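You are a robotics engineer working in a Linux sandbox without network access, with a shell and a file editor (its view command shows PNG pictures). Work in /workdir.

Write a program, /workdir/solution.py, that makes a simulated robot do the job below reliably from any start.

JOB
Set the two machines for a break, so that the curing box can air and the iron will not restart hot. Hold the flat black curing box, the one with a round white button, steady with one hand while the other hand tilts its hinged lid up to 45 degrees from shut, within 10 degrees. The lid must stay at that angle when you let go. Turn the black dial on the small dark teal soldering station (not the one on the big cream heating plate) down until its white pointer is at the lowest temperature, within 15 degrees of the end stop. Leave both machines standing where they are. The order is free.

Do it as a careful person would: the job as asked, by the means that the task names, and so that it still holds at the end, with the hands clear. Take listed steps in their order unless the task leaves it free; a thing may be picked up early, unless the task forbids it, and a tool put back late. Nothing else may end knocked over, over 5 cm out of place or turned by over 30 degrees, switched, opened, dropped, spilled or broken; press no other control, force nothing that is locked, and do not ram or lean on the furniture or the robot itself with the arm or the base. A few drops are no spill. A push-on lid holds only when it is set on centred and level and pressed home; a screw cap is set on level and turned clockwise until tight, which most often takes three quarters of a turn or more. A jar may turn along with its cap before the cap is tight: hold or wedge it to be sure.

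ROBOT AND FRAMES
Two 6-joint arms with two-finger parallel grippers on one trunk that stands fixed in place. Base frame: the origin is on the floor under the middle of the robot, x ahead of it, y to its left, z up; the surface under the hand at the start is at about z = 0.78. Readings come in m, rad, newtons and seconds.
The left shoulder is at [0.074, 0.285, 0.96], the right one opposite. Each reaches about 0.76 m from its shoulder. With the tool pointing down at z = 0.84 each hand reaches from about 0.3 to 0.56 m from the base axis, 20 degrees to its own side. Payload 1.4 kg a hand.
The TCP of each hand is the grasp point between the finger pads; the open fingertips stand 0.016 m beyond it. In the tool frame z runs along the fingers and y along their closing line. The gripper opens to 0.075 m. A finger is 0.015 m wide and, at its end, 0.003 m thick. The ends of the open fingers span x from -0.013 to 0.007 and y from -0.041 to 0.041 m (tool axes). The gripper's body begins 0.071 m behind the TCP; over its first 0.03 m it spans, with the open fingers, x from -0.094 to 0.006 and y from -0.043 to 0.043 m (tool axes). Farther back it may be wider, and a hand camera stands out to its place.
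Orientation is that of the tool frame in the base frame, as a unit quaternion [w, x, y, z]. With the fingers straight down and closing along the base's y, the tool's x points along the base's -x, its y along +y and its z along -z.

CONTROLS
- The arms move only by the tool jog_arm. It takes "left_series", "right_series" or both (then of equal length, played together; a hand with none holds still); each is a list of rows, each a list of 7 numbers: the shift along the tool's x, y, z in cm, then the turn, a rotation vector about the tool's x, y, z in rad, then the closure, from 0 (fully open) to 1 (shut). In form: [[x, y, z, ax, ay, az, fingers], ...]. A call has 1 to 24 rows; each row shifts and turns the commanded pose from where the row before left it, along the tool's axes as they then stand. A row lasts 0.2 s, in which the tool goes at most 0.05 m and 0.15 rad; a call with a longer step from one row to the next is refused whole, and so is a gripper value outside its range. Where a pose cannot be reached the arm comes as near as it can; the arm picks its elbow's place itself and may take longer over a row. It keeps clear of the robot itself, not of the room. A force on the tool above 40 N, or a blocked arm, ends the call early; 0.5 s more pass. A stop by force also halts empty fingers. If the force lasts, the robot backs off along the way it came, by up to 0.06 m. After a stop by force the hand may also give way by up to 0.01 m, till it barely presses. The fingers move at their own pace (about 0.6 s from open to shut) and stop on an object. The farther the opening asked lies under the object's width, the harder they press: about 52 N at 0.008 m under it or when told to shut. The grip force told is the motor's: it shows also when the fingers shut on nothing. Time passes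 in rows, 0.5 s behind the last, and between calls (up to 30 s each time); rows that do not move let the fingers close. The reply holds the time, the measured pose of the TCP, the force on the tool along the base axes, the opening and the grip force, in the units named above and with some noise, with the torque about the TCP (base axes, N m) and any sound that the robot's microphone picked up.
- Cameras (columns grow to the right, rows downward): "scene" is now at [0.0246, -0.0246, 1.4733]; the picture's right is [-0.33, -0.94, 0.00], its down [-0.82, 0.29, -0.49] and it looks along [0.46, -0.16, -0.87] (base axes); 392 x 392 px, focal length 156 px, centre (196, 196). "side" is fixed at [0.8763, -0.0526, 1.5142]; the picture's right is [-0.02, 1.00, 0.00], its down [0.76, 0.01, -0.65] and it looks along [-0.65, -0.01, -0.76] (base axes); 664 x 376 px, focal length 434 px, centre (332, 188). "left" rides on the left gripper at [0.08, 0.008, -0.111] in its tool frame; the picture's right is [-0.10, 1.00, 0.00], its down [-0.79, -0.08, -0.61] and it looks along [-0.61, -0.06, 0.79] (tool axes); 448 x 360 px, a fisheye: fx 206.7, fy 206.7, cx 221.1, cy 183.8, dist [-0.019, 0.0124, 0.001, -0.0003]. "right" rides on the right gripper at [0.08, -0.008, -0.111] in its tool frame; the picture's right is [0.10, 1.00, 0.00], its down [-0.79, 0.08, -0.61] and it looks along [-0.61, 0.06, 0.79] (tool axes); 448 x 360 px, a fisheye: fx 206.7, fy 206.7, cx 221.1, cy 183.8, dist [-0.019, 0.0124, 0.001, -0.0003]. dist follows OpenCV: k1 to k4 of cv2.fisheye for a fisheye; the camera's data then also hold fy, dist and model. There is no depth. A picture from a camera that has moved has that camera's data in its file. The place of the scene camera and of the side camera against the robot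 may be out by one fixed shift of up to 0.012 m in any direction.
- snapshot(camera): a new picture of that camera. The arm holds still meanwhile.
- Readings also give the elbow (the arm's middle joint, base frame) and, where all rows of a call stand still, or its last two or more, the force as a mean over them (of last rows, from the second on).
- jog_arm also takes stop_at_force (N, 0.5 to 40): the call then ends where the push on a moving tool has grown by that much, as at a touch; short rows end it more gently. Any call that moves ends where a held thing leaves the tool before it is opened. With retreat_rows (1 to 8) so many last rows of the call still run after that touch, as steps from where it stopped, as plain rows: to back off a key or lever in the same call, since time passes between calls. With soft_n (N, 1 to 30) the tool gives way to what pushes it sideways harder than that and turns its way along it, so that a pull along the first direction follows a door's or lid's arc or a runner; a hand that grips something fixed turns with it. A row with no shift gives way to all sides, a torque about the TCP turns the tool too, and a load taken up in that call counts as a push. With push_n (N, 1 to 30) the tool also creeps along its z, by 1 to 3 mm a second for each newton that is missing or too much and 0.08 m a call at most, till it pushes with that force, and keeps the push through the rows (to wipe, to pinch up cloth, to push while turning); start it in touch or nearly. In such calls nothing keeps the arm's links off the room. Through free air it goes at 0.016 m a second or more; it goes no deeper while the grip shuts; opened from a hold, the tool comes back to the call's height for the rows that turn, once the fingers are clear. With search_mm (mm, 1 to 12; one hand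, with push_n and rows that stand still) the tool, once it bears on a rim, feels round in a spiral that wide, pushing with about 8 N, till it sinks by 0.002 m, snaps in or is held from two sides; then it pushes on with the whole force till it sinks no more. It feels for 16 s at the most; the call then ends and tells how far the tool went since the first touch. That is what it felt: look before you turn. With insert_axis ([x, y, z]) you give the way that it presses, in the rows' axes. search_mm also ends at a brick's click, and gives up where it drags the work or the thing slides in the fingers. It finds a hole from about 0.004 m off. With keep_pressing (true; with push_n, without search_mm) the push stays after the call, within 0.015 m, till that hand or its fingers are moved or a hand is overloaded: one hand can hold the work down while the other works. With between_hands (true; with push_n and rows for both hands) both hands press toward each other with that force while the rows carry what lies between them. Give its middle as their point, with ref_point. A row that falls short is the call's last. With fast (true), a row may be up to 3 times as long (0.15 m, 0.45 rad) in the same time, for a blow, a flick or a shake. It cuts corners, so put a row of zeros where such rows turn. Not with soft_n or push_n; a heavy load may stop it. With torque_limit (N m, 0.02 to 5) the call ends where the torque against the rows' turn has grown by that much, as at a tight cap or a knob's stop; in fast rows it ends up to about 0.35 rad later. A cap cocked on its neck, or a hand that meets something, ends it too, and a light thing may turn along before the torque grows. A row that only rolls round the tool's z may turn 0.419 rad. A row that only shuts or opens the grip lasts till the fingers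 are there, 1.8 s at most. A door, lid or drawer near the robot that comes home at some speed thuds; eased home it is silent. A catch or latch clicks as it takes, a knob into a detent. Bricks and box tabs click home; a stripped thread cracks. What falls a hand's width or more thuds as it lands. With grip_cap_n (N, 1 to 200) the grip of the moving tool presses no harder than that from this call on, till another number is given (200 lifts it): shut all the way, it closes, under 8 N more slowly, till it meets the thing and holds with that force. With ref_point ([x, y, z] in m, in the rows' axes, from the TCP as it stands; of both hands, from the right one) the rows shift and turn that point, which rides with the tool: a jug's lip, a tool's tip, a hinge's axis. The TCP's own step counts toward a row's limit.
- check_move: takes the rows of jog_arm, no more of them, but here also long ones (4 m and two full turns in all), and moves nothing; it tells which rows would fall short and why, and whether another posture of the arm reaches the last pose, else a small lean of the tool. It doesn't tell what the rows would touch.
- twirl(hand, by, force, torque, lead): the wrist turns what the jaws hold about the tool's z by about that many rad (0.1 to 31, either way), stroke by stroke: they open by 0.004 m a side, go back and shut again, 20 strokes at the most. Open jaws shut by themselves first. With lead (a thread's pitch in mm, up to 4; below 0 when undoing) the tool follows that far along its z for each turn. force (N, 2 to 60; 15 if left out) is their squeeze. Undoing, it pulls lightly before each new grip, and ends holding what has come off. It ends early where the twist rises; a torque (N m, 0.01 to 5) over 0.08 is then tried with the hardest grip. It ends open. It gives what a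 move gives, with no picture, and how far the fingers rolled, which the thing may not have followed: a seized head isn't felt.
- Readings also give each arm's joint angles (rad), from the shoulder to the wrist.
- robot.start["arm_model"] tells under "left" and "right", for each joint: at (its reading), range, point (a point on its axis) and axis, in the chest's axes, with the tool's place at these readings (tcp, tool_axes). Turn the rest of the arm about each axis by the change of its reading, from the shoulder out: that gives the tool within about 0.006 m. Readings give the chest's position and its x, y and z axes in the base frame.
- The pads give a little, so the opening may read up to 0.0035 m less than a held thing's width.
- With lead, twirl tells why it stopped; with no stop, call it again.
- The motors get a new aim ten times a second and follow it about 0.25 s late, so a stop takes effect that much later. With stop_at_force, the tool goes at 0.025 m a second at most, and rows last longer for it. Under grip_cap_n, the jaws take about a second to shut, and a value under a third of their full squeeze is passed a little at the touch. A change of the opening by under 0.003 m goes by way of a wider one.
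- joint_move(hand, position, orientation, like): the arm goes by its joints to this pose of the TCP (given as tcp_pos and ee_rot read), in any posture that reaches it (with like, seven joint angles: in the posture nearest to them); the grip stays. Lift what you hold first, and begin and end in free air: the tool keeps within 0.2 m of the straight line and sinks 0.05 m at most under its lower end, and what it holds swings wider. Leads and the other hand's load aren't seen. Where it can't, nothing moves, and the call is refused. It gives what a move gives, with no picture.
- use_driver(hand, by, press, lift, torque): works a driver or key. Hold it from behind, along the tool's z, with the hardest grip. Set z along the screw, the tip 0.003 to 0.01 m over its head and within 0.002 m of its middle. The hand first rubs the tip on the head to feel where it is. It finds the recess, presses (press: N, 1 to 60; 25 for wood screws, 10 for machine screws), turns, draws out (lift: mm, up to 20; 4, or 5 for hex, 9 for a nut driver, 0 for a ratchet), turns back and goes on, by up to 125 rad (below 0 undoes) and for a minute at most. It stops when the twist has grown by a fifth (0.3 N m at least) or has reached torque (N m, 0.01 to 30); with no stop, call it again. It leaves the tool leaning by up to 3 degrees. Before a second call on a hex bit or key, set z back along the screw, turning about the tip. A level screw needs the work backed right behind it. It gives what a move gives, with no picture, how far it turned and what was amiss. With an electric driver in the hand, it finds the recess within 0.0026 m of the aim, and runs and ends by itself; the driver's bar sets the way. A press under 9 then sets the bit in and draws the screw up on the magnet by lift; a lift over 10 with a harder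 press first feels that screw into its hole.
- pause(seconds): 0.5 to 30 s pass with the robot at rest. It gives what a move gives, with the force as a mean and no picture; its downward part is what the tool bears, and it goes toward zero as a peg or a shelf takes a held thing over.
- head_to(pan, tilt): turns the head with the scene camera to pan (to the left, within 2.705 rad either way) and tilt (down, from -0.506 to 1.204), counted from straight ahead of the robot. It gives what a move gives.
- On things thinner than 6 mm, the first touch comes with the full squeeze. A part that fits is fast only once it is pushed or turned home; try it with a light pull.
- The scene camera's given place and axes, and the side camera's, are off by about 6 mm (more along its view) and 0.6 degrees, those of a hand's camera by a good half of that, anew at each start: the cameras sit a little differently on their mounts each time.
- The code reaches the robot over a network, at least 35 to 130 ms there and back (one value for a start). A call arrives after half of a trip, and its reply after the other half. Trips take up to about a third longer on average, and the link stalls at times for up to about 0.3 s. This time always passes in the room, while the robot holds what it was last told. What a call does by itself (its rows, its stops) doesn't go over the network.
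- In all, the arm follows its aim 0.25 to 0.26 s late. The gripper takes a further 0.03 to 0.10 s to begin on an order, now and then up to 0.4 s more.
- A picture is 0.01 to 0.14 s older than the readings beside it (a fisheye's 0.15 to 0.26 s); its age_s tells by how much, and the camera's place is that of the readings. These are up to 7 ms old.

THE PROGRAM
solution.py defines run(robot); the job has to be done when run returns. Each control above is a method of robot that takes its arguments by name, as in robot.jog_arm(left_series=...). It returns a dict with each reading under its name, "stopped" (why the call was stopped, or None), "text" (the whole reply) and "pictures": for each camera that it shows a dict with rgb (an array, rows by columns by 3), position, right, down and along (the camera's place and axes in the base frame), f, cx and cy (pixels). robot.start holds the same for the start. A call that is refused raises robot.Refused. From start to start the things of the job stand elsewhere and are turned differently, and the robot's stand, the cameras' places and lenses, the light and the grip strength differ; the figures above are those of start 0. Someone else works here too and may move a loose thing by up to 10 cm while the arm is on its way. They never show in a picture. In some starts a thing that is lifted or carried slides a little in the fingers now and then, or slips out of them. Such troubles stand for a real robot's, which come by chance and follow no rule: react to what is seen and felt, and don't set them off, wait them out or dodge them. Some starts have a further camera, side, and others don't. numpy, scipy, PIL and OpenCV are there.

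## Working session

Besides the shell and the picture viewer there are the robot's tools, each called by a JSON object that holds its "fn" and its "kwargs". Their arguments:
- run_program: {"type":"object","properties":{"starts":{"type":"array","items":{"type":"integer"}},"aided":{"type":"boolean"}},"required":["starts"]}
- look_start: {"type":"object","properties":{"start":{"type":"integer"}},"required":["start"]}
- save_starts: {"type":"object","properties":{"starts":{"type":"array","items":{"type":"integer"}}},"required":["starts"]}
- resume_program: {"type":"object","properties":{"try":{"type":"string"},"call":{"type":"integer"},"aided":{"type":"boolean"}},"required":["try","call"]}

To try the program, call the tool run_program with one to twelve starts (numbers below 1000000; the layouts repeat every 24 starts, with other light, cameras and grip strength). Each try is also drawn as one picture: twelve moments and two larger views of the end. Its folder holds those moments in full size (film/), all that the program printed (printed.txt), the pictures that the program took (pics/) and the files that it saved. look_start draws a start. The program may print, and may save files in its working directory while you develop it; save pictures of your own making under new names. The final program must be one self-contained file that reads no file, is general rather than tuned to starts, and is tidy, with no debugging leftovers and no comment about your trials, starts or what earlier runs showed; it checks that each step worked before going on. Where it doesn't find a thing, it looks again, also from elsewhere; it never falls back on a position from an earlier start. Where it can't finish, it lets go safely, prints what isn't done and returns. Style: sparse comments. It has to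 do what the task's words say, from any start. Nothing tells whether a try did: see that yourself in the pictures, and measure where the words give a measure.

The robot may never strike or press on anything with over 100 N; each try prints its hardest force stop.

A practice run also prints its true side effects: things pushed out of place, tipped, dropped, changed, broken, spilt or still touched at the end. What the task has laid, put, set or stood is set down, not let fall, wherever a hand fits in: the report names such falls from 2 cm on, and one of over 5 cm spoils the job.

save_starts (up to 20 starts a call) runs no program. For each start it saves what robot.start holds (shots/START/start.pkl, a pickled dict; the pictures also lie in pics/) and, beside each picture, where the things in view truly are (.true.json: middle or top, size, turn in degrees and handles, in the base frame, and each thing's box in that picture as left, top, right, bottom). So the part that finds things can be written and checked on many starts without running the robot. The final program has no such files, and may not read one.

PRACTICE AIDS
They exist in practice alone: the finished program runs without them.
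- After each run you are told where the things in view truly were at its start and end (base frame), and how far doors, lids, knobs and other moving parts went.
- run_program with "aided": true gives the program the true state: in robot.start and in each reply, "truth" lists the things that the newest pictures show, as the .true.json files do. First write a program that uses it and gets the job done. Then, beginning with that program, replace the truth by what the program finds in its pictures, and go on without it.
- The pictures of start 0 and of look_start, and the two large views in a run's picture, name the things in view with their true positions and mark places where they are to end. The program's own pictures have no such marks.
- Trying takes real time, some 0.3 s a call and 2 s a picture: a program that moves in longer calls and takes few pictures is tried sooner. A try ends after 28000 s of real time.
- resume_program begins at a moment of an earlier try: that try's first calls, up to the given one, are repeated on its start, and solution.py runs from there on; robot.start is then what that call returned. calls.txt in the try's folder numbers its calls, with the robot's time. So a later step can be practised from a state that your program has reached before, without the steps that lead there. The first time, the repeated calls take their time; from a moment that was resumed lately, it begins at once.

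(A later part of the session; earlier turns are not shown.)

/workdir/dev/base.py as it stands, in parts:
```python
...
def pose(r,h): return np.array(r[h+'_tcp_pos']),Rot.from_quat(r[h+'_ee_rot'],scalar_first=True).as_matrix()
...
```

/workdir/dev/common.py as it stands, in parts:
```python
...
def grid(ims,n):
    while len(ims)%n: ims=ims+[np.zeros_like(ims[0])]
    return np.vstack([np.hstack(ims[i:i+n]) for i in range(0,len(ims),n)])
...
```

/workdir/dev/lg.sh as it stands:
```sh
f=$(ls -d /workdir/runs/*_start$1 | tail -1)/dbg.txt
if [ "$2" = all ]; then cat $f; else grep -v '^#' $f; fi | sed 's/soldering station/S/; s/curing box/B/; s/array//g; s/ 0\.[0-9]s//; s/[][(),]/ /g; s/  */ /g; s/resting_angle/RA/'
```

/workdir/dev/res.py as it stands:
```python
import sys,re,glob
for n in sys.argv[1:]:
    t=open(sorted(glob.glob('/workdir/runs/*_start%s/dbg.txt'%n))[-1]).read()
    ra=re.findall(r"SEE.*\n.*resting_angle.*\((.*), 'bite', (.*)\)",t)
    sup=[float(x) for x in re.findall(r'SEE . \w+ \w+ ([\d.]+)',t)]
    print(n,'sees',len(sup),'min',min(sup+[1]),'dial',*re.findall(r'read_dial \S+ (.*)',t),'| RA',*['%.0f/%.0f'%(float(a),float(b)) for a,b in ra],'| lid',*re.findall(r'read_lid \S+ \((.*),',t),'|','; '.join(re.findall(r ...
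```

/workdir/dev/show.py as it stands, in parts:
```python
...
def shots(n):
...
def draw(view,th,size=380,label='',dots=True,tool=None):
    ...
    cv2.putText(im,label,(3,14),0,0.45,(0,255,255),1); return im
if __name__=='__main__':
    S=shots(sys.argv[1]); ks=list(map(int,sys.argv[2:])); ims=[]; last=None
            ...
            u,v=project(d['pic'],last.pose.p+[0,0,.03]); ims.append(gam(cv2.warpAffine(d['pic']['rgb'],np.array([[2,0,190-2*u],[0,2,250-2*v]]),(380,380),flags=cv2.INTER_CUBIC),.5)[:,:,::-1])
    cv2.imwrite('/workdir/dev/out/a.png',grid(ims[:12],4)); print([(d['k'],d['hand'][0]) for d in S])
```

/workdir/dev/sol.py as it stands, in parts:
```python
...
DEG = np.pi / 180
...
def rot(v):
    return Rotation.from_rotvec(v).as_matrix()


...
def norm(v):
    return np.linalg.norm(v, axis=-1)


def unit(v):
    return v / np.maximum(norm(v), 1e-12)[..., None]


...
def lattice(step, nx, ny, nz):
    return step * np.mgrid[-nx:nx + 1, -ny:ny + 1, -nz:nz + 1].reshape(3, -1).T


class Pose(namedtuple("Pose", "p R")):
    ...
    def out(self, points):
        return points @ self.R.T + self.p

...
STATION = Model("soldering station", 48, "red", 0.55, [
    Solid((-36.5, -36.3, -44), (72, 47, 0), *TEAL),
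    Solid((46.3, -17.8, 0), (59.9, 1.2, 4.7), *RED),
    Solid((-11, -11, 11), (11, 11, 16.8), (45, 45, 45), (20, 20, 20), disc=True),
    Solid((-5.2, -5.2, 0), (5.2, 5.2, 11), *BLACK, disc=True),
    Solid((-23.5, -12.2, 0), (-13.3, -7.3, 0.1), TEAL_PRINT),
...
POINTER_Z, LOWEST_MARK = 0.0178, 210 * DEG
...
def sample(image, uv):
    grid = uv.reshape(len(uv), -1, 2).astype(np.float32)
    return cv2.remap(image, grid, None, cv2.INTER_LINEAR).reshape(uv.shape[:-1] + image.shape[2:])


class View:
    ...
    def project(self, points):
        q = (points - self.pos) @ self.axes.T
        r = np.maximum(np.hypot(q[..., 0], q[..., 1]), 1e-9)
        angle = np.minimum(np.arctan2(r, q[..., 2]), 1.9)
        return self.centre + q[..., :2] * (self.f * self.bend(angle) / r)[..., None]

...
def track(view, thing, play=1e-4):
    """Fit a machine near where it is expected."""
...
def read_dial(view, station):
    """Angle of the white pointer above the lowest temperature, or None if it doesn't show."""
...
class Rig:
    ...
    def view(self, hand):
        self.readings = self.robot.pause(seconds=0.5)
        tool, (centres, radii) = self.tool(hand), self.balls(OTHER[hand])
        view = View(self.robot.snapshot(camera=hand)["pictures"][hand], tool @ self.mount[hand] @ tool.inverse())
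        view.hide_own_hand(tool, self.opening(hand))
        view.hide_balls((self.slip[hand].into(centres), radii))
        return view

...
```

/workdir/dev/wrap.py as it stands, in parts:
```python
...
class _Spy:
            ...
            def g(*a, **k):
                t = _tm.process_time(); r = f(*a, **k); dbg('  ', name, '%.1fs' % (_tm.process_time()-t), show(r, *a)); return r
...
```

```bash
cd /workdir/dev && cat src 2>/dev/null; mkdir -p keep && cat ../src/*.py > keep/v020.py; python res.py 40 41 42 43 44 46 47 53; for s in 41 47; do echo == $s; bash lg.sh $s | grep -B4 SETBACK | cut -c1-130; done
```

```text
40 sees 18 min 0.56 dial 72.8 2.3 | RA -5/11 14/12 32/12 39/12 44/14 | lid 2.2 45.1 | 
41 sees 24 min 0.37 dial None 79.6 None None 74.1 -4.7 | RA -7/10 9/12 35/17 45/17 | lid 1.0 47.2 | the dial's pointer does not show; lost sight of the soldering station; the dial's pointer does not show; the dial's pointer does not show
42 sees 18 min 0.45 dial 72.8 1.0 | RA -8/7 13/10 32/11 40/12 43/13 | lid -3.1 44.9 | 
43 sees 19 min 0.55 dial 70.4 1.5 | RA -7/8 14/9 32/9 41/9 46/9 | lid 0.8 43.9 | 
44 sees 19 min 0.46 dial 74.5 -3.2 | RA -5/12 14/13 33/16 42/18 45/18 | lid 2.8 46.2 | 
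46 sees 18 min 0.44 dial 74.5 1.7 | RA -6/10 12/8 31/8 41/8 46/7 | lid 0.2 46.7 | 
47 sees 24 min 0.55 dial 73.1 -0.8 | RA -5/10 15/10 35/9 40/13 44/12 | lid -0.2 -0.5 44.5 | lost sight of the curing box
53 sees 19 min 0.43 dial 75.1 -2.6 | RA -5/10 13/10 36/14 42/16 45/16 | lid 0.1 49.0 | 
== 41
 detect 'fume fan' 0.567 -0.29 0.777 -93 0.8 
 #27 SEE l S 0.68 0.618 0.039 0.814 d -6.7 14.7 -14.4 0.7 3. 1.2 ang 0.0 tcp 7.2 -10. 81.9 
 inspect 'curi' 0.544 -0.117 -116 0.52 'sold' 0.623 0.036 -92 0.68 'fume' 0.563 -0.276 -89 0.5 
 read_dial None
SETBACK the dial's pointer does not show
--
 staging_pose 0. 0. 0.025 
 #50 SEE l S 0.67 0.619 0.038 0.816 d 0.6 3.9 -11.9 -0.9 3.8 0.3 ang 0.0 tcp 9.3 -5.1 75.4 
 #53 SEE l S 0.50 0.622 0.038 0.818 d 3.8 -0.3 1.5 -0.8 -0.1 -1.3 ang 0.0 tcp 3.8 -2.6 29.7 
 detect None
SETBACK lost sight of the S
--
 detect 'fume fan' 0.57 -0.283 0.782 -94 0.69 
 #79 SEE l S 0.66 0.617 0.041 0.815 d -12.6 10.9 -12.5 0.6 2.9 1.1 ang 0.0 tcp 10. -1.9 85.7 
 inspect 'curi' 0.548 -0.114 -115 0.55 'fume' 0.577 -0.281 -79 0.62 'sold' 0.622 0.041 -91 0.66 
 read_dial None
SETBACK the dial's pointer does not show
--
 detect 'fume fan' 0.347 0.333 0.793 168 0.34 
 #98 SEE l S 0.69 0.618 0.039 0.813 d -1.6 20.9 -14.8 0.7 3.1 1. ang 0.0 tcp 13.2 -15.7 81.7 
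 inspect 'curi' 0.544 -0.116 -116 0.52 'fume' 0.562 -0.272 -88 0.5 'sold' 0.623 0.036 -92 0.69 
 read_dial None
SETBACK the dial's pointer does not show
== 47
 #70 SEE r B 0.69 0.48 0.008 0.816 d -0.6 -0.4 0.4 0. 0.2 -0.2 ang 0.0 tcp 62.5 10.4 32.7 
 #73 SEE r B 0.68 0.479 0.008 0.815 d -0.5 -0.2 -0.8 -0.1 -0.2 -0.1 ang 0.0 tcp 62.1 12.8 20.6 
 staging_pose -0.025 0. 0.025 
 detect 1.5s 'B' 0.337 0.172 0.804 55 0.36 
SETBACK lost sight of the B
```

```bash
cd /workdir/dev && python - <<'E'
from show import *
S=shots(41); ims=[]
def face(d):
    st=d['seen']; g=np.mgrid[-.016:.016:300j,.016:-.016:300j].T; P=st.pose.out(np.concatenate([g,0*g[...,:1]+POINTER_Z],-1))
    im=cv2.remap(d['view'].rgb,d['view'].project(P).astype(np.float32),None,cv2.INTER_CUBIC)[:,:,::-1].copy(); cv2.circle(im,(150,150),int(10.5/16*150),(0,255,0)); cv2.putText(im,str(d['k']),(2,12),0,.5,(0,255,255)); return im
print([(d['k'],d['seen'] and round(d['seen'].support,2)) for d in S if d['ask'] and d['ask'].model is STATION])
for d in S:
    if d['seen'] and d['seen'].model is STATION and d['width']>.07 and len(ims)<4: ims.append(face(d))
ims.append(draw(S[6]['view'],S[6]['seen'],300))
ims+=[draw(d['view'],d['ask'],300,str(d['k'])) for d in S if d['ask'] and not d['seen']]
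S=shots(47)
for d in S:
    if d['ask'] and not d['seen']: ims+=[draw(d['view'],d['ask'],300,str(d['k'])),draw(d['view'],track(d['view'],d['ask']),300,str(d['k']))]
cv2.imwrite('out/a.png',grid(ims,4))
E
```

```text
[(27, np.float64(0.68)), (46, np.float64(0.7)), (50, np.float64(0.67)), (53, np.float64(0.5)), (58, None), (79, np.float64(0.66)), (98, np.float64(0.69)), (129, np.float64(0.74)), (133, np.float64(0.68)), (136, np.float64(0.48)), (139, np.float64(0.5)), (143, np.float64(0.37)), (155, np.float64(0.72))]
```

View /workdir/dev/out/a.png

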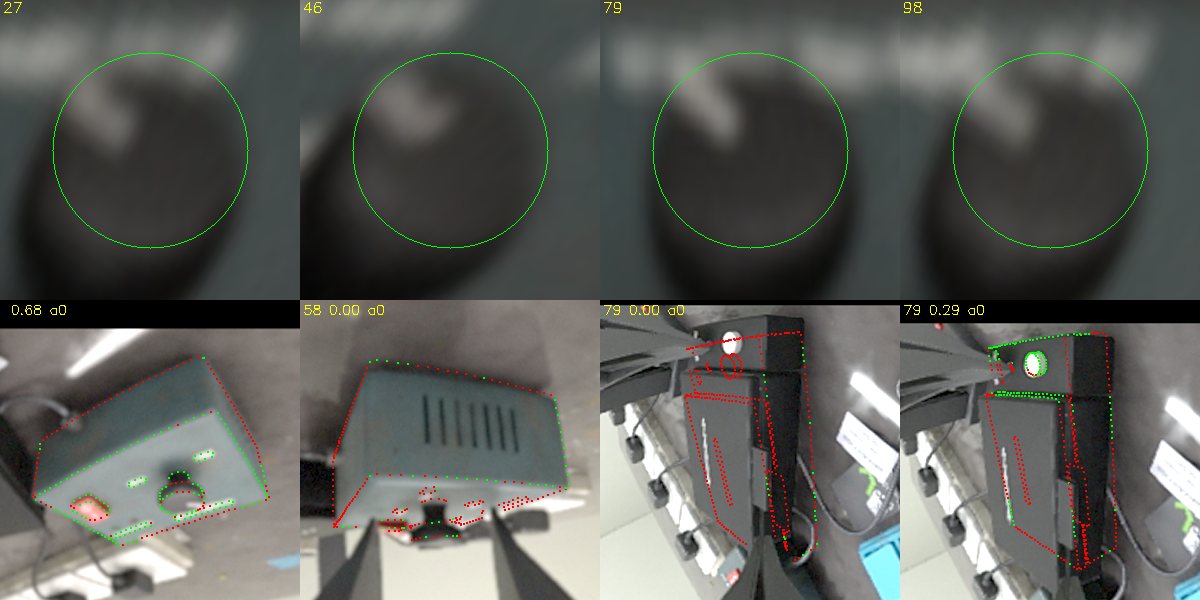

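```bash
cd /workdir/dev && bash lg.sh 47 | grep -A12 plan_lid | grep -v 'SEE r\|detect' | cut -c1-130; cat > dial1.py <<'E'
from show import *
def read2(view,station,R=.009,sig=.0014,pri=.05,r0=.003):
    face = lattice(0.0005, 20, 20, 0)
    face = face[norm(face) < R]
    shifts = lattice(0.0005, 4, 4, 0)
    uv = view.project(station.pose.out(face + shifts[:, None] + Z * POINTER_Z))
    light = sample(view.image.mean(2), uv)
    angles = np.arange(-50, 290, 1) * DEG
    along, beside, _ = (rot(np.outer(angles - LOWEST_MARK, Z)) @ face.T).swapaxes(0, 1)
    bars = np.exp(-(beside**2 + np.minimum(along - r0, 0)**2) / (2*sig**2))
    match = unit(light - light.mean(1)[:, None]) @ unit(bars - bars.mean(1)[:, None]).T
    match = (match - pri*1e6 * norm(shifts)[:, None]**2).max(0)
    return angles[match.argmax()], match.max()
if __name__=='__main__':
  D=[]
  for n in [24,51,59,25,26,28,29,30,31,32,33,50,34,38,39,74,40,41,42,43,44,46,47,53]:
    S=[d for d in shots(n) if d['seen'] and d['seen'].model is STATION and d['width']>.07]
    D+=[(n,d,0 if d is S[-1] else 70) for d in S]
  e=np.array([(read_dial(d['view'],d['seen']) or np.nan)/DEG-t for n,d,t in D]); print('old',np.isnan(e).sum(),np.nanmean(e),np.nanstd(e),np.nanmax(abs(e)))
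  for R in .008,.009,.010:
   for sig in .0012,.0017:
    for pri in .02,.06:
      r=np.array([read2(d['view'],d['seen'],R,sig,pri) for n,d,t in D]); T=np.array([t for _,_,t in D]); e=r[:,0]/DEG-T
      print(R,sig,pri,'%.1f %.1f sd %.1f max %.0f minmatch %.2f'%(e[T>0].mean(),e[T==0].mean(),e.std(),abs(e).max(),r[:,1].min()))
E
python dial1.py
```

```text
 plan_lid 9.4s 'right' 3.28 0.392 1.324 0.065 0.01 1.745 0.92 -1.448 -0.012 
 staging_pose 0. 0. 0.025 
 staging_pose -0.025 0. 0.025 
SETBACK lost sight of the B
 staging_pose 0. 0. 0.025 
--
 plan_lid 9.8s 'right' 3.643 0.705 -1.254 0.065 0.018 1.421 0.922 1.464 0.012 
 staging_pose 0. 0. 0.025 
 staging_pose -0.025 0. 0.025 
 #121 SEE l B 0.63 0.474 -0.01 0.824 d -3.4 -21.5 11.2 3.1 -6.3 -4.3 ang 0.0 tcp -2.1 -104.5 35.3 
 #124 SEE l B 0.55 0.474 -0.008 0.824 d -0.4 1.1 -0.6 -0.2 0.2 -0.5 ang 0.0 tcp -5.4 -73. 18.1 
 #128 SEE l B 0.57 0.471 -0.009 0.824 d -3. -0.5 0.2 0.3 -0.6 0.6 ang 0.0 tcp -10.9 -72.5 -10.8 
 #131 SEE l B 0.60 0.472 -0.006 0.825 d 1.1 2.5 1.1 0.3 0.3 0.7 ang 0.0 tcp -4.9 -73.3 -11.9 
 #134 SEE l B 0.58 0.47 -0.008 0.824 d -1.2 -1.7 -1.3 -0. -0.1 -0. ang 0.0 tcp -8.9 -52.8 -17.2 
 RA -5.3 'bite' 10.2 
 RA -5.3 'bite' 10.2 
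old 3 1.8595299911864327 3.761102390244696 18.019587209387808
0.008 0.0012 0.02 1.9 0.8 sd 4.2 max 12 minmatch 0.78
0.008 0.0012 0.06 2.2 1.0 sd 4.5 max 12 minmatch 0.76
0.008 0.0017 0.02 1.5 -0.8 sd 4.8 max 17 minmatch 0.76
0.008 0.0017 0.06 1.8 0.5 sd 4.6 max 13 minmatch 0.71
0.009 0.0012 0.02 2.7 0.5 sd 3.9 max 15 minmatch 0.73
0.009 0.0012 0.06 2.7 1.5 sd 4.0 max 13 minmatch 0.69
0.009 0.0017 0.02 3.0 0.8 sd 4.5 max 17 minmatch 0.73
0.009 0.0017 0.06 3.2 0.9 sd 4.3 max 14 minmatch 0.69
0.01 0.0012 0.02 4.1 0.6 sd 3.8 max 15 minmatch 0.66
0.01 0.0012 0.06 4.0 1.5 sd 3.5 max 15 minmatch 0.62
0.01 0.0017 0.02 5.4 1.0 sd 4.6 max 20 minmatch 0.70
0.01 0.0017 0.06 4.5 1.0 sd 3.5 max 14 minmatch 0.65
```

```bash
cd /workdir && wc -l src/*.py && cat src/a_geom.py src/b_vision.py
```

```text
  199 src/a_geom.py
  438 src/b_vision.py
  250 src/c_rig.py
  217 src/d_plan.py
  168 src/e_job.py
 1272 total
"""Turn the soldering station's dial down, then hold the curing box and tilt its lid to 45 degrees.

The machines are found by fitting small solid models to the hand cameras' pictures. Every
approach is steered by such fits, because the arms' own readings are too far off.
"""
from collections import namedtuple
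from copy import copy
from itertools import product

import cv2
import numpy as np
from scipy.spatial.distance import cdist
from scipy.spatial.transform import Rotation

SIDE = {"left": 1, "right": -1}
OTHER = {"left": "right", "right": "left"}
X, Y, Z = np.eye(3)
DEG = np.pi / 180
BENCH_Z = 0.78
FULL_OPEN = 0.075


class Setback(Exception):
    """A step did not work out and may be tried anew."""


def rot(v):
    return Rotation.from_rotvec(v).as_matrix()


def rotvec(R):
    return Rotation.from_matrix(R).as_rotvec()


def norm(v):
    return np.linalg.norm(v, axis=-1)


def unit(v):
    return v / np.maximum(norm(v), 1e-12)[..., None]


def wrap(a):
    return (a + np.pi) % (2 * np.pi) - np.pi


def lattice(step, nx, ny, nz):
    return step * np.mgrid[-nx:nx + 1, -ny:ny + 1, -nz:nz + 1].reshape(3, -1).T


class Pose(namedtuple("Pose", "p R")):
    def __matmul__(self, other):
        return Pose(self.out(other.p), self.R @ other.R)

    def out(self, points):
        return points @ self.R.T + self.p

    def into(self, points):
        return (points - self.p) @ self.R

    def inverse(self):
        return Pose(-self.p @ self.R, self.R.T)

    def shifted(self, by):
        return Pose(self.p + by, self.R)

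    @property
    def yaw(self):
        return np.arctan2(self.R[1, 0], self.R[0, 0])


NO_CHANGE = Pose(np.zeros(3), np.eye(3))


def aim(heading, lean, roll=0.0):
    """Tool axes with the fingers leaning from straight down toward the heading."""
    return Rotation.from_euler("ZYZ", np.stack([heading, np.pi - lean, roll], -1)).as_matrix()


def line(a, b, step=0.02, turn=0.1):
    w = rotvec(a.R.T @ b.R)
    n = max(1, int(np.ceil(max(norm(b.p - a.p) / step, norm(w) / turn))))
    return [Pose(a.p + (b.p - a.p) * f, a.R @ rot(w * f)) for f in np.arange(1, n + 1) / n]


# ---------------------------------------------------------------- the arms' build

SHOULDER_OUT, UPPER_ARM, FOREARM, WRIST_LINK = 0.02, 0.264, 0.2522, 0.074
FOREARM_KINK = 0.2402
WRIST = np.array([-0.044, 0, -0.1663])
JOINT_LOW = np.array([-2.5, -1.53, 0.2, -1.53, -1.53, -2.05])
JOINT_HIGH = np.array([2.5, 2.05, 2.8, 1.53, 1.53, 2.05])
JOINT_STIFFNESS = np.array([80, 80, 80, 10, 10, 10])
JOINT_LAG = np.array([3.3, 10.5, 6.5, 5.5, 5, 3.5]) / 1000
TIP = 0.014 * Z

# Balls (x, y, z, radius in mm, tool axes) that fill a shut finger and the rest of the hand.
FINGER_BALLS = np.array([
    (-1, 1, 9, 6), (-3, 2, -2, 8), (-1, 3, -16, 8), (-14, 3, -16, 8), (-3, 7, -34, 10),
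    (-24, 5, -34, 10), (-5, 11, -57, 14), (-35, 11, -57, 14), (-70, 11, -64, 13)]) / 1000
HAND_BALLS = np.array(
    [(x, y, -83, 16) for x in (-9, -79) for y in (-30, 0, 30)]
    + [(-44, 0, z, 33) for z in (-105, -140, -175)]
    + [(-83, 0, -115, 16), (20, 0, -122, 11), (50, 0, -122, 12), (86, 0, -119, 22)]) / 1000


def arm_base(hand):
    return np.array([0.06, 0.3 * SIDE[hand], 0.96])


def bearing(hand, point):
    d = point - arm_base(hand)
    return np.arctan2(d[1], d[0])


def stack(poses):
    return np.vstack([pose.p for pose in poses]), np.vstack([pose.R.reshape(-1, 3, 3) for pose in poses])


def joints(hand, poses):
    """Joint angles for each tool pose, and the room left to the nearest limit (0.1 per cm of reach)."""
    p, R = stack(poses)
    w = p + R @ WRIST - arm_base(hand)
    yaw = np.arctan2(w[:, 1], w[:, 0])
    M = rot(-np.outer(yaw, Z)) @ R
    swivel = np.arcsin(np.clip(M[:, 1, 2], -1, 1))
    pitch = np.arctan2(-M[:, 2, 2], M[:, 0, 2])
    roll = np.arctan2(M[:, 1, 0], M[:, 1, 1])
    out = np.hypot(w[:, 0], w[:, 1]) - SHOULDER_OUT - WRIST_LINK * np.cos(pitch)
    up = w[:, 2] + WRIST_LINK * np.sin(pitch)
    span = np.hypot(out, up)
    bend = np.arccos(np.clip((span**2 - UPPER_ARM**2 - FOREARM**2) / (2 * UPPER_ARM * FOREARM), -1, 1))
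    lift = np.arctan2(out, up) - np.arctan2(FOREARM * np.sin(bend), UPPER_ARM + FOREARM * np.cos(bend))
    q = np.c_[yaw, lift, bend, pitch - lift - bend - FOREARM_KINK + np.pi / 2, swivel, roll]
    room = np.c_[q - JOINT_LOW, JOINT_HIGH - q]
    room[:, 2] = 10 * (UPPER_ARM + FOREARM - 0.003 - span)
    return q, room.min(1)


def tool_pose(hand, q):
    yaw, lift, bend, flex, swivel, roll = np.clip(q, JOINT_LOW, JOINT_HIGH)
    link = rot(Y * (lift + bend + flex + FOREARM_KINK - np.pi / 2))
    w = SHOULDER_OUT * X + UPPER_ARM * rot(Y * lift) @ Z + FOREARM * rot(Y * (lift + bend)) @ Z
    R = rot(Z * yaw) @ link @ rot(Z * swivel) @ rot(X * roll) @ rot(Y * np.pi / 2)
    return Pose(arm_base(hand) + rot(Z * yaw) @ (w + WRIST_LINK * link @ X) - R @ WRIST, R)


def within_reach(hand, pose):
    """The pose, turned about the fingertips as little as the arm's limits demand."""
    turns = lattice(0.03, 4, 4, 4)
    R = rot(turns[norm(turns).argsort()]) @ pose.R
    p = pose.out(TIP) - R @ TIP
    k = np.minimum(joints(hand, [Pose(p, R)])[1], 0.03).argmax()
    return Pose(p[k], R[k])


def raised(hand, pose, by, back=0.0):
    """The pose lifted, and drawn toward the shoulder by `back` or as far as the arm's limits demand."""
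    inward = -rot(Z * bearing(hand, pose.p)) @ X
    options = [Pose(pose.p + by * Z + (back + more) * inward, rot(lean * np.cross(Z, inward)) @ pose.R)
               for lean in (0, 0.15, 0.3, 0.5) for more in np.linspace(0, by, 5)]
    room = joints(hand, options)[1]
    return options[np.minimum(room, 0.04).argmax()] if by else pose


def pressing(hand, pose, force):
    """The command under which the soft joints push with a force while the tool stays at the pose."""
    q = joints(hand, [pose])[0][0]
    levers = np.array([tool_pose(hand, q + d).out(TIP) - pose.out(TIP) for d in 1e-4 * np.eye(6)]) / 1e-4
    return tool_pose(hand, q + levers @ force / JOINT_STIFFNESS)


def arm_balls(hand, poses, width):
    """Centres (pose, ball, xyz) and radii of balls filling hand and arm, fingertips first."""
    p, R = stack(poses)
    q, _ = joints(hand, poses)
    finger = FINGER_BALLS + [0, width / 2, 0, 0]
    balls = np.vstack([np.stack([finger, finger * [1, -1, 1, 1]], 1).reshape(-1, 4), HAND_BALLS])
    ahead = np.c_[np.cos(q[:, 0]), np.sin(q[:, 0]), 0 * q[:, 0]]

    def slope(angle):
        return ahead * np.sin(angle)[:, None] + np.outer(np.cos(angle), Z)

    tilt = q[:, 1:4].sum(1) + FOREARM_KINK
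    wrist, link, back = p + R @ WRIST, slope(tilt), slope(tilt - np.pi / 2)
    knuckle = wrist - WRIST_LINK * link
    arm = [wrist + 0.052 * back, wrist + 0.045 * back - 0.04 * link]
    arm += [knuckle - d * slope(q[:, 1] + q[:, 2]) for d in (0, 0.06, 0.12, 0.18, 0.25)]
    arm += [arm_base(hand) + SHOULDER_OUT * ahead + d * slope(q[:, 1]) for d in (0, 0.05, 0.1, 0.15, 0.2)]
    centres = np.concatenate([p[:, None] + balls[:, :3] @ R.transpose(0, 2, 1), np.stack(arm, 1)], 1)
    return centres, np.r_[balls[:, 3], 0.04, 0.035, 0.05, 0.04, 0.04, 0.04, 0.05, [0.04] * 5]


def arms_gap(a, b):
    """Least gap between two sets of balls, over all their poses."""
    radii = [np.tile(r, len(c)) for c, r in (a, b)]
    return (cdist(a[0].reshape(-1, 3), b[0].reshape(-1, 3)) - radii[0][:, None] - radii[1]).min()


# ---------------------------------------------------------------- models of the machines

def tone(rgb):
    return np.log(np.asarray(rgb, np.float32) + 12)


class Solid:
    """An upright block, disc or hollow between two corners (mm); with no side colour, a print."""

    def __init__(self, lo, hi, top, side=None, disc=False, moving=False, hollow=False):
        self.lo, self.hi = np.array(lo) / 1000, np.array(hi) / 1000
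        self.mid, self.half = (self.lo + self.hi) / 2, (self.hi - self.lo) / 2
        self.top, self.side = tone(top), tone(side or top)
        self.flat, self.disc, self.moving, self.hollow = side is None, disc, moving, hollow

    def outline(self):
        """Points along the edges, each with its edge's direction."""
        levels = (1,) if self.flat else (1, -1)
        if self.disc:
            turns = np.linspace(0, 2 * np.pi, 24 if self.half[0] > 0.006 else 10, endpoint=False)
            found = [((np.cos(a), np.sin(a), z), (-np.sin(a), np.cos(a), 0)) for a in turns for z in levels]
        else:
            found = []
            for k in range(2 if self.flat else 3):
                n = max(1, round(self.half[k] / 0.002))
                for f, a, b in product((2 * np.arange(n) + 1) / n - 1, (1, -1), levels):
                    found.append((np.insert([float(a), b], k, f), np.eye(3)[k]))
        found = np.array(found)
        return self.mid + found[:, 0] * self.half, found[:, 1]

    def hit(self, origin, rays):
        """How far each ray goes till it meets this solid and till it ends, and the colour there."""
        rays = np.where(np.abs(rays) < 1e-9, 1e-9, rays)
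        a, b = (self.lo - origin) / rays, (self.hi - origin) / rays
        near, leave = np.minimum(a, b), np.maximum(a, b).min(1)
        wall = near[:, :2].max(1)
        if self.disc:
            c, run = (origin - self.mid)[:2], (rays[:, :2]**2).sum(1)
            along = rays[:, :2] @ c
            square = along**2 - run * (c @ c - self.half[0]**2)
            root = np.sqrt(np.maximum(square, 0))
            wall = np.where(square > 0, (-along - root) / run, np.inf)
            leave = np.minimum(leave, (root - along) / run)
        depth = np.maximum(wall, near[:, 2])
        depth = np.where((depth < leave) & (depth > 0), depth, np.inf)
        on_top = a[:, 2] <= leave if self.hollow else near[:, 2] > wall
        return depth, leave if self.hollow else depth, np.where(on_top[:, None], self.top, self.side)

    def distance(self, points):
        d = np.abs(points - self.mid) - self.half
        if self.disc:
            d = np.stack([norm((points - self.mid)[..., :2]) - self.half[0], d[..., 2]], -1)
        return norm(np.maximum(d, 0)) + np.minimum(d.max(-1), 0)


class Model:
    """A machine in its own frame: x to the right of its front, y to its back, z up.

    The origin lies `height` over the bench. Moving solids turn about `axis` through `pivot`.
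    The second solid is the `mark`, a white or red spot from which a search begins, and
    `plain` is the least share of the faces that shows no pattern.
    """

    def __init__(self, name, height, mark, plain, solids, pivot=(0, 0, 0), axis=Z):
        self.name, self.z, self.mark, self.solids = name, BENCH_Z + height / 1000, mark, solids
        self.plain, self.pivot, self.axis = plain, np.array(pivot) / 1000, axis
        points, tangents = zip(*(s.outline() for s in solids))
        self.points, self.tangents = np.vstack(points), np.vstack(tangents)
        self.part = np.repeat(np.arange(len(solids)), [len(p) for p in points])
        self.moving = np.array([s.moving for s in solids])[self.part]

    def joint(self, angle):
        R = rot(self.axis * angle)
        return Pose(self.pivot - R @ self.pivot, R)

    def shape(self, angle, slide=0.0):
        points = self.points + slide * self.tangents
        return np.where(self.moving[:, None], self.joint(angle).out(points), points)

    def cast(self, origin, rays, angle):
        joint = self.joint(angle)
        depth, colour = np.full(len(rays), np.inf), np.tile(tone(BENCH), (len(rays), 1))
        for s in self.solids:
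            meet, end, shade = s.hit(joint.into(origin), rays @ joint.R) if s.moving else s.hit(origin, rays)
            first = meet < depth + 1e-6
            depth[first], colour[first] = end[first], shade[first]
        return depth, colour

    def edges(self, view, pose, angle):
        """The outline points that should show, their normals in the picture and their colour steps."""
        points, eye = self.shape(angle), pose.into(view.pos)
        uv = view.project(pose.out(points))
        normal = across(unit(view.project(pose.out(self.shape(angle, 1e-4))) - uv))
        depth, colour = self.cast(eye, view.rays(np.vstack([uv + normal / 2, uv - normal / 2])) @ pose.R, angle)
        step = np.subtract(*np.split(colour, 2))
        free = np.minimum(np.maximum(*np.split(depth, 2)), sample(view.free, uv))
        keep = np.flatnonzero((free > norm(points - eye) - 0.003) & (norm(step) > 0.15))
        return keep, normal[keep], step[keep]


BENCH, PRINT = (46, 43, 42), (110, 110, 110)
BLACK = (31, 31, 31), (8, 8, 8)
WHITE = (220, 220, 220), (80, 80, 80)
GREY = (45, 45, 47), (16, 16, 17)
RED = (185, 75, 75), (75, 15, 15)
TEAL, TEAL_PRINT = ((70, 85, 85), (28, 36, 37)), (150, 160, 160)

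BOX = Model("curing box", 33, "white", 0.55, [
    Solid((-79, -45.6, -29), (79, 45.6, 0), *BLACK),
    Solid((55.8, -25.7, 0), (70.4, -11.1, 4.5), *WHITE, disc=True),
    Solid((-79.5, -46, 1.5), (43, 45.6, 9), *BLACK, moving=True),
    Solid((-37, -60.5, 4), (2.5, -46, 7.7), *BLACK, moving=True),
    Solid((-44.5, 7.5, 9), (12, 12.6, 9.1), PRINT, moving=True),
    Solid((50, 31.3, 0), (75.5, 36.3, 0.1), PRINT),
    Solid((60.2, 9.7, 0), (65.2, 14.7, 1), (80, 65, 120), disc=True),
    Solid((-76.4, -43.4, -28), (41.3, 43, 0), (75, 75, 75), (4, 4, 4), hollow=True),
], pivot=(0, 46.5, 4), axis=-X)
BODY, BUTTON, LID, TAB = BOX.solids[:4]

# The origin is the dial's foot; at angle 0 the pointer is at the lowest temperature.
STATION = Model("soldering station", 48, "red", 0.55, [
    Solid((-36.5, -36.3, -44), (72, 47, 0), *TEAL),
    Solid((46.3, -17.8, 0), (59.9, 1.2, 4.7), *RED),
    Solid((-11, -11, 11), (11, 11, 16.8), (45, 45, 45), (20, 20, 20), disc=True),
    Solid((-5.2, -5.2, 0), (5.2, 5.2, 11), *BLACK, disc=True),
    Solid((-23.5, -12.2, 0), (-13.3, -7.3, 0.1), TEAL_PRINT),
    Solid((14.4, -12.2, 0), (25.3, -7.3, 0.1), TEAL_PRINT),
    Solid((-4.8, 18, 0), (6.8, 23.5, 0.1), TEAL_PRINT),
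    Solid((-16, 35.8, 0), (23.8, 41.2, 0.1), TEAL_PRINT),
    Solid((37.7, 30.3, 0), (70, 35.3, 0.1), TEAL_PRINT),
], axis=-Z)
DIAL = STATION.solids[2]
POINTER_Z, LOWEST_MARK = 0.0178, 210 * DEG

FAN = Model("fume fan", 11, "red", 0.25, [
    Solid((-60, -42.5, -11), (60, 42.5, 0), *GREY),
    Solid((29, -33, 0), (42.5, -11, 7), *RED),
    Solid((-55, 3, 0), (55, 38.5, 113), *GREY),
])

# The bench with its clutter, and the robot's crossbeam and mast (base frame).
FIXTURES = [
    Solid((0, -1000, 0), (1000, 1000, 792), *BLACK),
    Solid((-90, -430, 800), (156, 430, 868), *BLACK),
    Solid((-80, -30, 868), (-20, 30, 1500), *BLACK, disc=True),
]


def fixture_gaps(balls):
    return np.min([solid.distance(balls[0]) for solid in FIXTURES], 0) - balls[1]


class Thing(namedtuple("Thing", "model pose angle support")):
    def gaps(self, balls, solids=None):
        """Distance of each ball from this machine."""
        local = self.pose.into(balls[0])
        turned = self.model.joint(self.angle).into(local)
        return np.min([s.distance(turned if s.moving else local)
                       for s in solids or self.model.solids if not (s.flat or s.hollow)], 0) - balls[1]


# ---------------------------------------------------------------- seeing

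# A hand camera's place, and the outline of an open finger as that camera sees it (tool axes).
CAMERA = np.array([0.08, 0, -0.111])
FINGER_OUTLINE = np.array([
    (-32, 37.5, -27), (-15, 37.5, -5), (-1, 37.5, 12.5), (7, 37.5, 13), (7, 39.5, 13), (7, 44, -13), (7, 61, -52),
    (7, 61.5, -61)]) / 1000


def across(direction):
    return direction[..., ::-1] * [1, -1]


def sample(image, uv):
    grid = uv.reshape(len(uv), -1, 2).astype(np.float32)
    return cv2.remap(image, grid, None, cv2.INTER_LINEAR).reshape(uv.shape[:-1] + image.shape[2:])


class View:
    """A fisheye picture from a hand; `free` tells for each pixel how far nothing known is in the way."""

    def __init__(self, picture, fix=NO_CHANGE):
        self.pos = fix.out(np.array(picture["position"], float))
        self.axes = np.array([picture[k] for k in ("right", "down", "along")], float) @ fix.R.T
        self.f, self.dist = picture["f"], picture["dist"]
        self.centre = np.array([picture["cx"], picture["cy"]]) - 0.5
        self.image = tone(cv2.GaussianBlur(np.asarray(picture["rgb"], np.float32), (0, 0), 0.6))
        self.free = np.zeros(self.image.shape[:2], np.float32)
        cv2.circle(self.free, np.int32(self.centre), int(1.04 * self.f), 1, -1)
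        self.free[:3] = self.free[-3:] = 0

    def bend(self, angle):
        return angle * np.polyval([*self.dist[::-1], 1], angle**2)

    def project(self, points):
        q = (points - self.pos) @ self.axes.T
        r = np.maximum(np.hypot(q[..., 0], q[..., 1]), 1e-9)
        angle = np.minimum(np.arctan2(r, q[..., 2]), 1.9)
        return self.centre + q[..., :2] * (self.f * self.bend(angle) / r)[..., None]

    def rays(self, uv):
        d, angles = (uv - self.centre) / self.f, np.linspace(0, 1.9, 200)
        angle = np.interp(norm(d), self.bend(angles), angles)[..., None]
        return np.concatenate([unit(d) * np.sin(angle), np.cos(angle)], -1) @ self.axes

    def hide_own_hand(self, tool, width):
        finger = np.vstack([FINGER_OUTLINE, (-0.09, 0.062, -0.07), (-0.09, 0.037, -0.06)])
        finger = finger - Y * (FULL_OPEN - width) / 2
        body = np.array(list(product((-0.094, 0.007), (-0.05, 0, 0.05), (-0.064, -0.14))))
        for hull in finger, finger * [1, -1, 1], body:
            outline = cv2.convexHull(np.int32(self.project(tool.out(hull))))
            cv2.fillConvexPoly(self.free, outline, 0)
            cv2.polylines(self.free, [outline], True, 0, 5)

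    def hide_balls(self, balls):
        for centre, radius in zip(balls[0][0], balls[1]):
            far, shadow = norm(centre - self.pos), np.ones_like(self.free)
            cv2.circle(shadow, np.int32(self.project(centre)), int(self.f * np.arcsin(min(1, radius / far))), far, -1)
            self.free = np.minimum(self.free, shadow)

    def past(self, things):
        """This view, less what the given machines hide."""
        view, (high, wide) = copy(self), self.free.shape
        rays = self.rays(np.mgrid[1:wide:3, 1:high:3].T)
        for model, pose, angle, _ in things:
            depth, _ = model.cast(pose.into(self.pos), rays.reshape(-1, 3) @ pose.R, angle)
            depth = cv2.erode(np.minimum(depth, 1).astype(np.float32).reshape(rays.shape[:2]), None)
            view.free = np.minimum(view.free, cv2.resize(depth, (wide, high)))
        return view


def step_gauge(step):
    """Weights that turn a measured colour step into about 1 where it is clear and as expected."""
    return unit(step) / (0.08 + 0.25 * norm(step))[:, None]


def nearest_edges(view, uv, normal, step, reach):
    """Offset along each normal to the best matching edge in the picture, and how clear that is."""
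    s = np.arange(-reach - 1.5, reach + 1.6, 0.5)
    path = uv[:, None] + s[:, None] * normal[:, None]
    profile = sum(sample(view.image, path + k * across(normal)[:, None]) for k in (-1, 0, 1)) / 3
    rise = np.einsum("nsc,nc->ns", profile[:, 4:] - profile[:, :-4], step_gauge(step))
    s, before, here, after = s[3:-3], rise[:, :-2], rise[:, 1:-1], rise[:, 2:]
    peak = (here >= before) & (here > after) & (here > 0.2)
    merit = peak * np.minimum(here, 1.3) * np.exp(-0.8 * (s / reach)**2)
    best = np.arange(len(uv)), merit.argmax(1)
    before, here, after = before[best], here[best], after[best]
    fine = np.clip(0.25 * (after - before) / np.maximum(2 * here - before - after, 1e-6), -0.25, 0.25)
    return s[best[1]] + fine, peak[best] * np.minimum(here, 1)


def plainness(view, model, pose, angle, outline):
    """The share of the model's faces on which the picture shows no pattern."""
    (left, top), (right, bottom) = outline.min(0), outline.max(0)
    uv = np.mgrid[left:right:20j, top:bottom:20j].T.reshape(-1, 1, 2) + list(product((-2, 2), repeat=2))
    depth, colour = model.cast(pose.into(view.pos), view.rays(uv.reshape(-1, 2)) @ pose.R, angle)
    on_face = (depth.reshape(-1, 4) < sample(view.free, uv)).all(1) & (np.ptp(colour[:, 0].reshape(-1, 4), 1) == 0)
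    return np.sum(on_face & (np.ptp(sample(view.image, uv), 1).mean(1) < 0.25)) / max(1, on_face.sum())


def fit(view, model, pose, angle, play=1e-4, reaches=(5, 4, 3, 2, 2)):
    """Draw the model's outline onto the picture's edges; `play` is the doubt in its joint's angle."""
    far = norm(pose.p - view.pos)
    stiffness = 1 / np.array([0.05, 0.05, 1, 0.1, 0.1, 0.008 + 0.04 * far, play])**2
    first_angle = angle
    for reach in reaches:
        keep, normal, step = model.edges(view, pose, angle)
        if len(keep) < 50:
            return Thing(model, pose, angle, 0.0)
        local = model.shape(angle)[keep]
        points = pose.out(local)
        uv = view.project(points)
        offset, clear = nearest_edges(view, uv, normal, step, reach)
        slide = np.stack([((view.project(points + 1e-5 * d) - uv) * normal).sum(1) / 1e-5 for d in (X, Y, Z)], 1)
        swing = np.cross(model.axis, local - model.pivot) @ pose.R.T * model.moving[keep, None]
        J = np.c_[np.cross(points - pose.p, slide), slide, (slide * swing).sum(1)]
        pull = np.r_[np.cross(pose.R[:, 2], Z), 0, 0, model.z - pose.p[2], first_angle - angle]
        x = np.zeros(7)
        for scale in reach * np.array([1, 0.6, 0.4, 0.3]):
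            weight = 0.3 * clear / (1 + ((offset - J @ x) / scale)**2)**2 / max(1, scale)**2
            x = np.linalg.solve(J.T * weight @ J + np.diag(stiffness), J.T * weight @ offset + stiffness * pull)
        pose, angle = Pose(pose.p + x[3:6], rot(x[:3]) @ pose.R), angle + x[6]
    agreed = clear * np.exp(-((offset - J @ x) / 1.2)**2)
    share = np.bincount(model.part[keep])[model.part[keep]]**-0.5 * np.minimum(norm(step), 1.2)
    unlikely = max(0, (stiffness * pull**2)[:6].sum() - 8) / 100
    patterned = 0.5 * max(0, model.plain - plainness(view, model, pose, angle, uv))
    return Thing(model, pose, angle, np.average(agreed, weights=share) - unlikely - patterned)


def search(view, model, guesses, play=1e-4, tries=5):
    """Best fit from guesses (pose, angle, shifts), which are first ranked by a blurred edge score."""
    soft, ranked = cv2.GaussianBlur(view.image, (0, 0), 1.2), []
    for pose, angle, shifts in guesses:
        keep, normal, step = model.edges(view, pose, angle)
        if len(keep) < 50:
            continue
        uv = view.project(pose.out(model.shape(angle)[keep]) + shifts[:, None])
        rise = sample(soft, uv + 2.5 * normal) - sample(soft, uv - 2.5 * normal)
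        score = (np.clip((rise * step_gauge(step)).sum(-1), -0.5, 1) * (sample(view.free, uv) > 0)).mean(1)
        for _ in range(1 + 2 * (len(shifts) > 100)):
            k = score.argmax()
            ranked.append((score[k], pose.shifted(shifts[k]), angle))
            score[norm(shifts - shifts[k]) < 0.008] = -1
    ranked.sort(key=lambda r: -r[0])
    fits = [fit(view, model, pose, angle, play) for _, pose, angle in ranked[:tries]]
    if not fits:
        return None
    best = max(fits, key=lambda f: f.support)
    fits += [fit(view, model, best.pose, best.angle, play, reaches) for reaches in ((12, 8, 5, 3, 2, 2), (3, 2, 2))]
    return max(fits, key=lambda f: f.support)


def track(view, thing, play=1e-4):
    """Fit a machine near where it is expected."""
    step = 0.022 * max(0.15, norm(thing.pose.p - view.pos))
    shifts = lattice(step, 5, 5, 2) * [1, 1, 1.6] @ np.linalg.svd([thing.pose.p - view.pos])[2][::-1]
    angles = [thing.angle] if play < 0.01 else np.unique(np.maximum(0, thing.angle + np.arange(-play, play, 0.09)))
    guesses = [(Pose(thing.pose.p, rot(Z * turn) @ thing.pose.R), angle, shifts)
               for turn in ((-0.06, 0, 0.06) if len(angles) == 1 else (0,)) for angle in angles]
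    fits = [search(view, thing.model, guesses, play), fit(view, thing.model, thing.pose, thing.angle, play)]
    return max(filter(None, fits), key=lambda f: f.support)


def marks(view, model):
    """Places of the spots in the picture that look most like the model's mark."""
    spot, image = model.solids[1], view.image
    if model.mark == "red":
        signal, levels = image[..., 0] - image[..., 1:].mean(2), (0.3, 0.5, 0.7)
    else:
        signal, levels = image.min(2), tone([70, 110, 160])
    found = []
    for level in levels:
        count, labels, stats, centres = cv2.connectedComponentsWithStats(np.uint8((signal > level) & (view.free > 0)))
        for k in range(1, count):
            left, top, wide, high, area = stats[k]
            ray = view.rays(centres[k])
            if area < 4 or ray[2] > -0.25:
                continue
            far = (model.z + spot.hi[2] - view.pos[2]) / ray[2]
            size = 2 * np.sqrt(spot.half[0] * spot.half[1]) * view.f / far
            if not (0.3 < area / (size**2 * (0.2 - 0.7 * ray[2])) < 3 and max(wide, high) < 2.4 * size):
                continue
            pad = int(0.4 * size) + 2
            window = np.s_[max(0, top - pad):top + high + pad, max(0, left - pad):left + wide + pad]
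            inside = labels[window] == k
            rim = np.percentile(signal[window][~inside], 60)
            found.append((signal[window][inside].max() - rim, view.pos + far * ray))
    places = []
    for contrast, place in sorted(found, key=lambda f: -f[0]):
        if contrast > 0.35 and all(norm(place - p) > 0.012 for p in places):
            places.append(place)
    return places[:6]


def detect(view, model, angle=0.0):
    """Fit a machine wherever it is in the picture."""
    fits = []
    for place in marks(view, model):
        shifts = np.outer(np.linspace(-0.16, 0.16, 9), place - view.pos)
        turns = rot(np.outer(np.arange(0, 360, 6) * DEG, Z))
        guesses = [(Pose(place - R @ model.solids[1].mid, R), angle, shifts) for R in turns]
        fits.append(search(view, model, guesses, tries=3))
    return max(filter(None, fits), key=lambda f: f.support, default=None)


def levelled(view, thing, anchor):
    """The machine set level on the bench, taking the anchor's misfit in height as the camera's pitch."""
    sight = anchor.pose.p - view.pos
    drop = view.pos[2] - (anchor.model.z + anchor.pose.p[2]) / 2
    run = norm(sight[:2])
    stretch = np.sqrt(max(sight @ sight - drop**2, 0)) / run if run > drop / 2 else 1
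    place = np.r_[thing.pose.p[:2] + (stretch - 1) * sight[:2], thing.model.z]
    return thing._replace(pose=Pose(place, rot(Z * thing.pose.yaw)))


def read_lid(view, box):
    """The box fitted anew, with no assumption about its lid."""
    fits = [fit(view, BOX, box.pose, angle, 0.1, (3, 2, 2)) for angle in np.arange(0, 1.6, 0.06)]
    return max(fits, key=lambda f: f.support)


def read_dial(view, station):
    """Angle of the white pointer above the lowest temperature, or None if it doesn't show."""
    face = lattice(0.0003, 35, 35, 0)
    face = face[norm(face) < 0.0105]
    uv = view.project(station.pose.out(face + Z * POINTER_Z))
    light = np.exp(sample(view.image.mean(2), uv))
    light = light / np.median(light) - 1
    peak = (light * (norm(face) < 0.008)).argmax()
    if np.mean(sample(view.free, uv) > 0) < 0.9 or light[peak] < 0.5:
        return None
    weight = np.maximum(light - 0.35 * light[peak], 0) * (unit(face) @ unit(face[peak]) > 0.7)
    middle = np.average(face, 0, weight)
    length = np.linalg.eigh(np.cov(face.T, aweights=weight))[1][:, 2]
    agreement = length @ unit(middle)
    if abs(agreement) < 0.9:
        return None
    pointer = unit(middle) + 2 * np.sign(agreement) * length
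    return (LOWEST_MARK - np.arctan2(pointer[1], pointer[0]) + 1) % (2 * np.pi) - 1


def finger_edges(view, tool, width, mount=NO_CHANGE):
    """Points on the fingers' outline (tool axes), their places in the picture and their normals there."""
    outline = (FINGER_OUTLINE if width > 0.02 else FINGER_OUTLINE[3:]) - Y * (FULL_OPEN - width) / 2
    pairs = [(a + (b - a) * f, b - a) for side in (outline, outline * [1, -1, 1])
             for a, b in zip(side, side[1:]) for f in np.linspace(0.1, 0.9, 5)]
    points, tangents = np.array(pairs).transpose(1, 0, 2)
    uv, onward = (view.project(tool.out(mount.into(p))) for p in (points, points + 0.01 * tangents))
    return points, uv, across(unit(onward - uv))


def camera_mount(shots):
    """How a hand's camera is displaced (tool axes), from its fingers in (view, tool, width) shots."""
    def mount(x):
        return Pose(x[:3] + CAMERA - rot(x[3:]) @ CAMERA, rot(x[3:]))

    shifts = lattice(0.0013, 9, 7, 10)
    score = -200 * norm(shifts)**2
    for view, tool, width in shots:
        points, _, normal = finger_edges(view, tool, width)
        uv = view.project(tool.out(points - shifts[:, None]))
        score += np.tanh(norm(sample(view.image, uv + 1.5 * normal) - sample(view.image, uv - 1.5 * normal))).mean(1)
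    x, doubt = np.r_[shifts[score.argmax()], 0, 0, 0], np.repeat([0.005, 0.008], 3)
    for reach in 4, 3, 2, 2:
        rows, misses = [np.diag(1 / doubt)], [-x / doubt]
        for view, *hand in shots:
            _, uv, normal = finger_edges(view, *hand, mount(x))
            step = sample(view.image, uv + reach * normal) - sample(view.image, uv - reach * normal)
            offset, clear = nearest_edges(view, uv, normal, step, reach)
            weight = clear * np.minimum(norm(step), 1) / (1 + (2 * offset / reach)**2)
            slopes = [((finger_edges(view, *hand, mount(x + d))[1] - uv) * normal).sum(1) for d in 1e-5 * np.eye(6)]
            rows.append((weight * slopes).T / 1e-5)
            misses.append(weight * offset)
        x += np.linalg.lstsq(np.vstack(rows), np.hstack(misses), rcond=None)[0]
    return mount(x)
```

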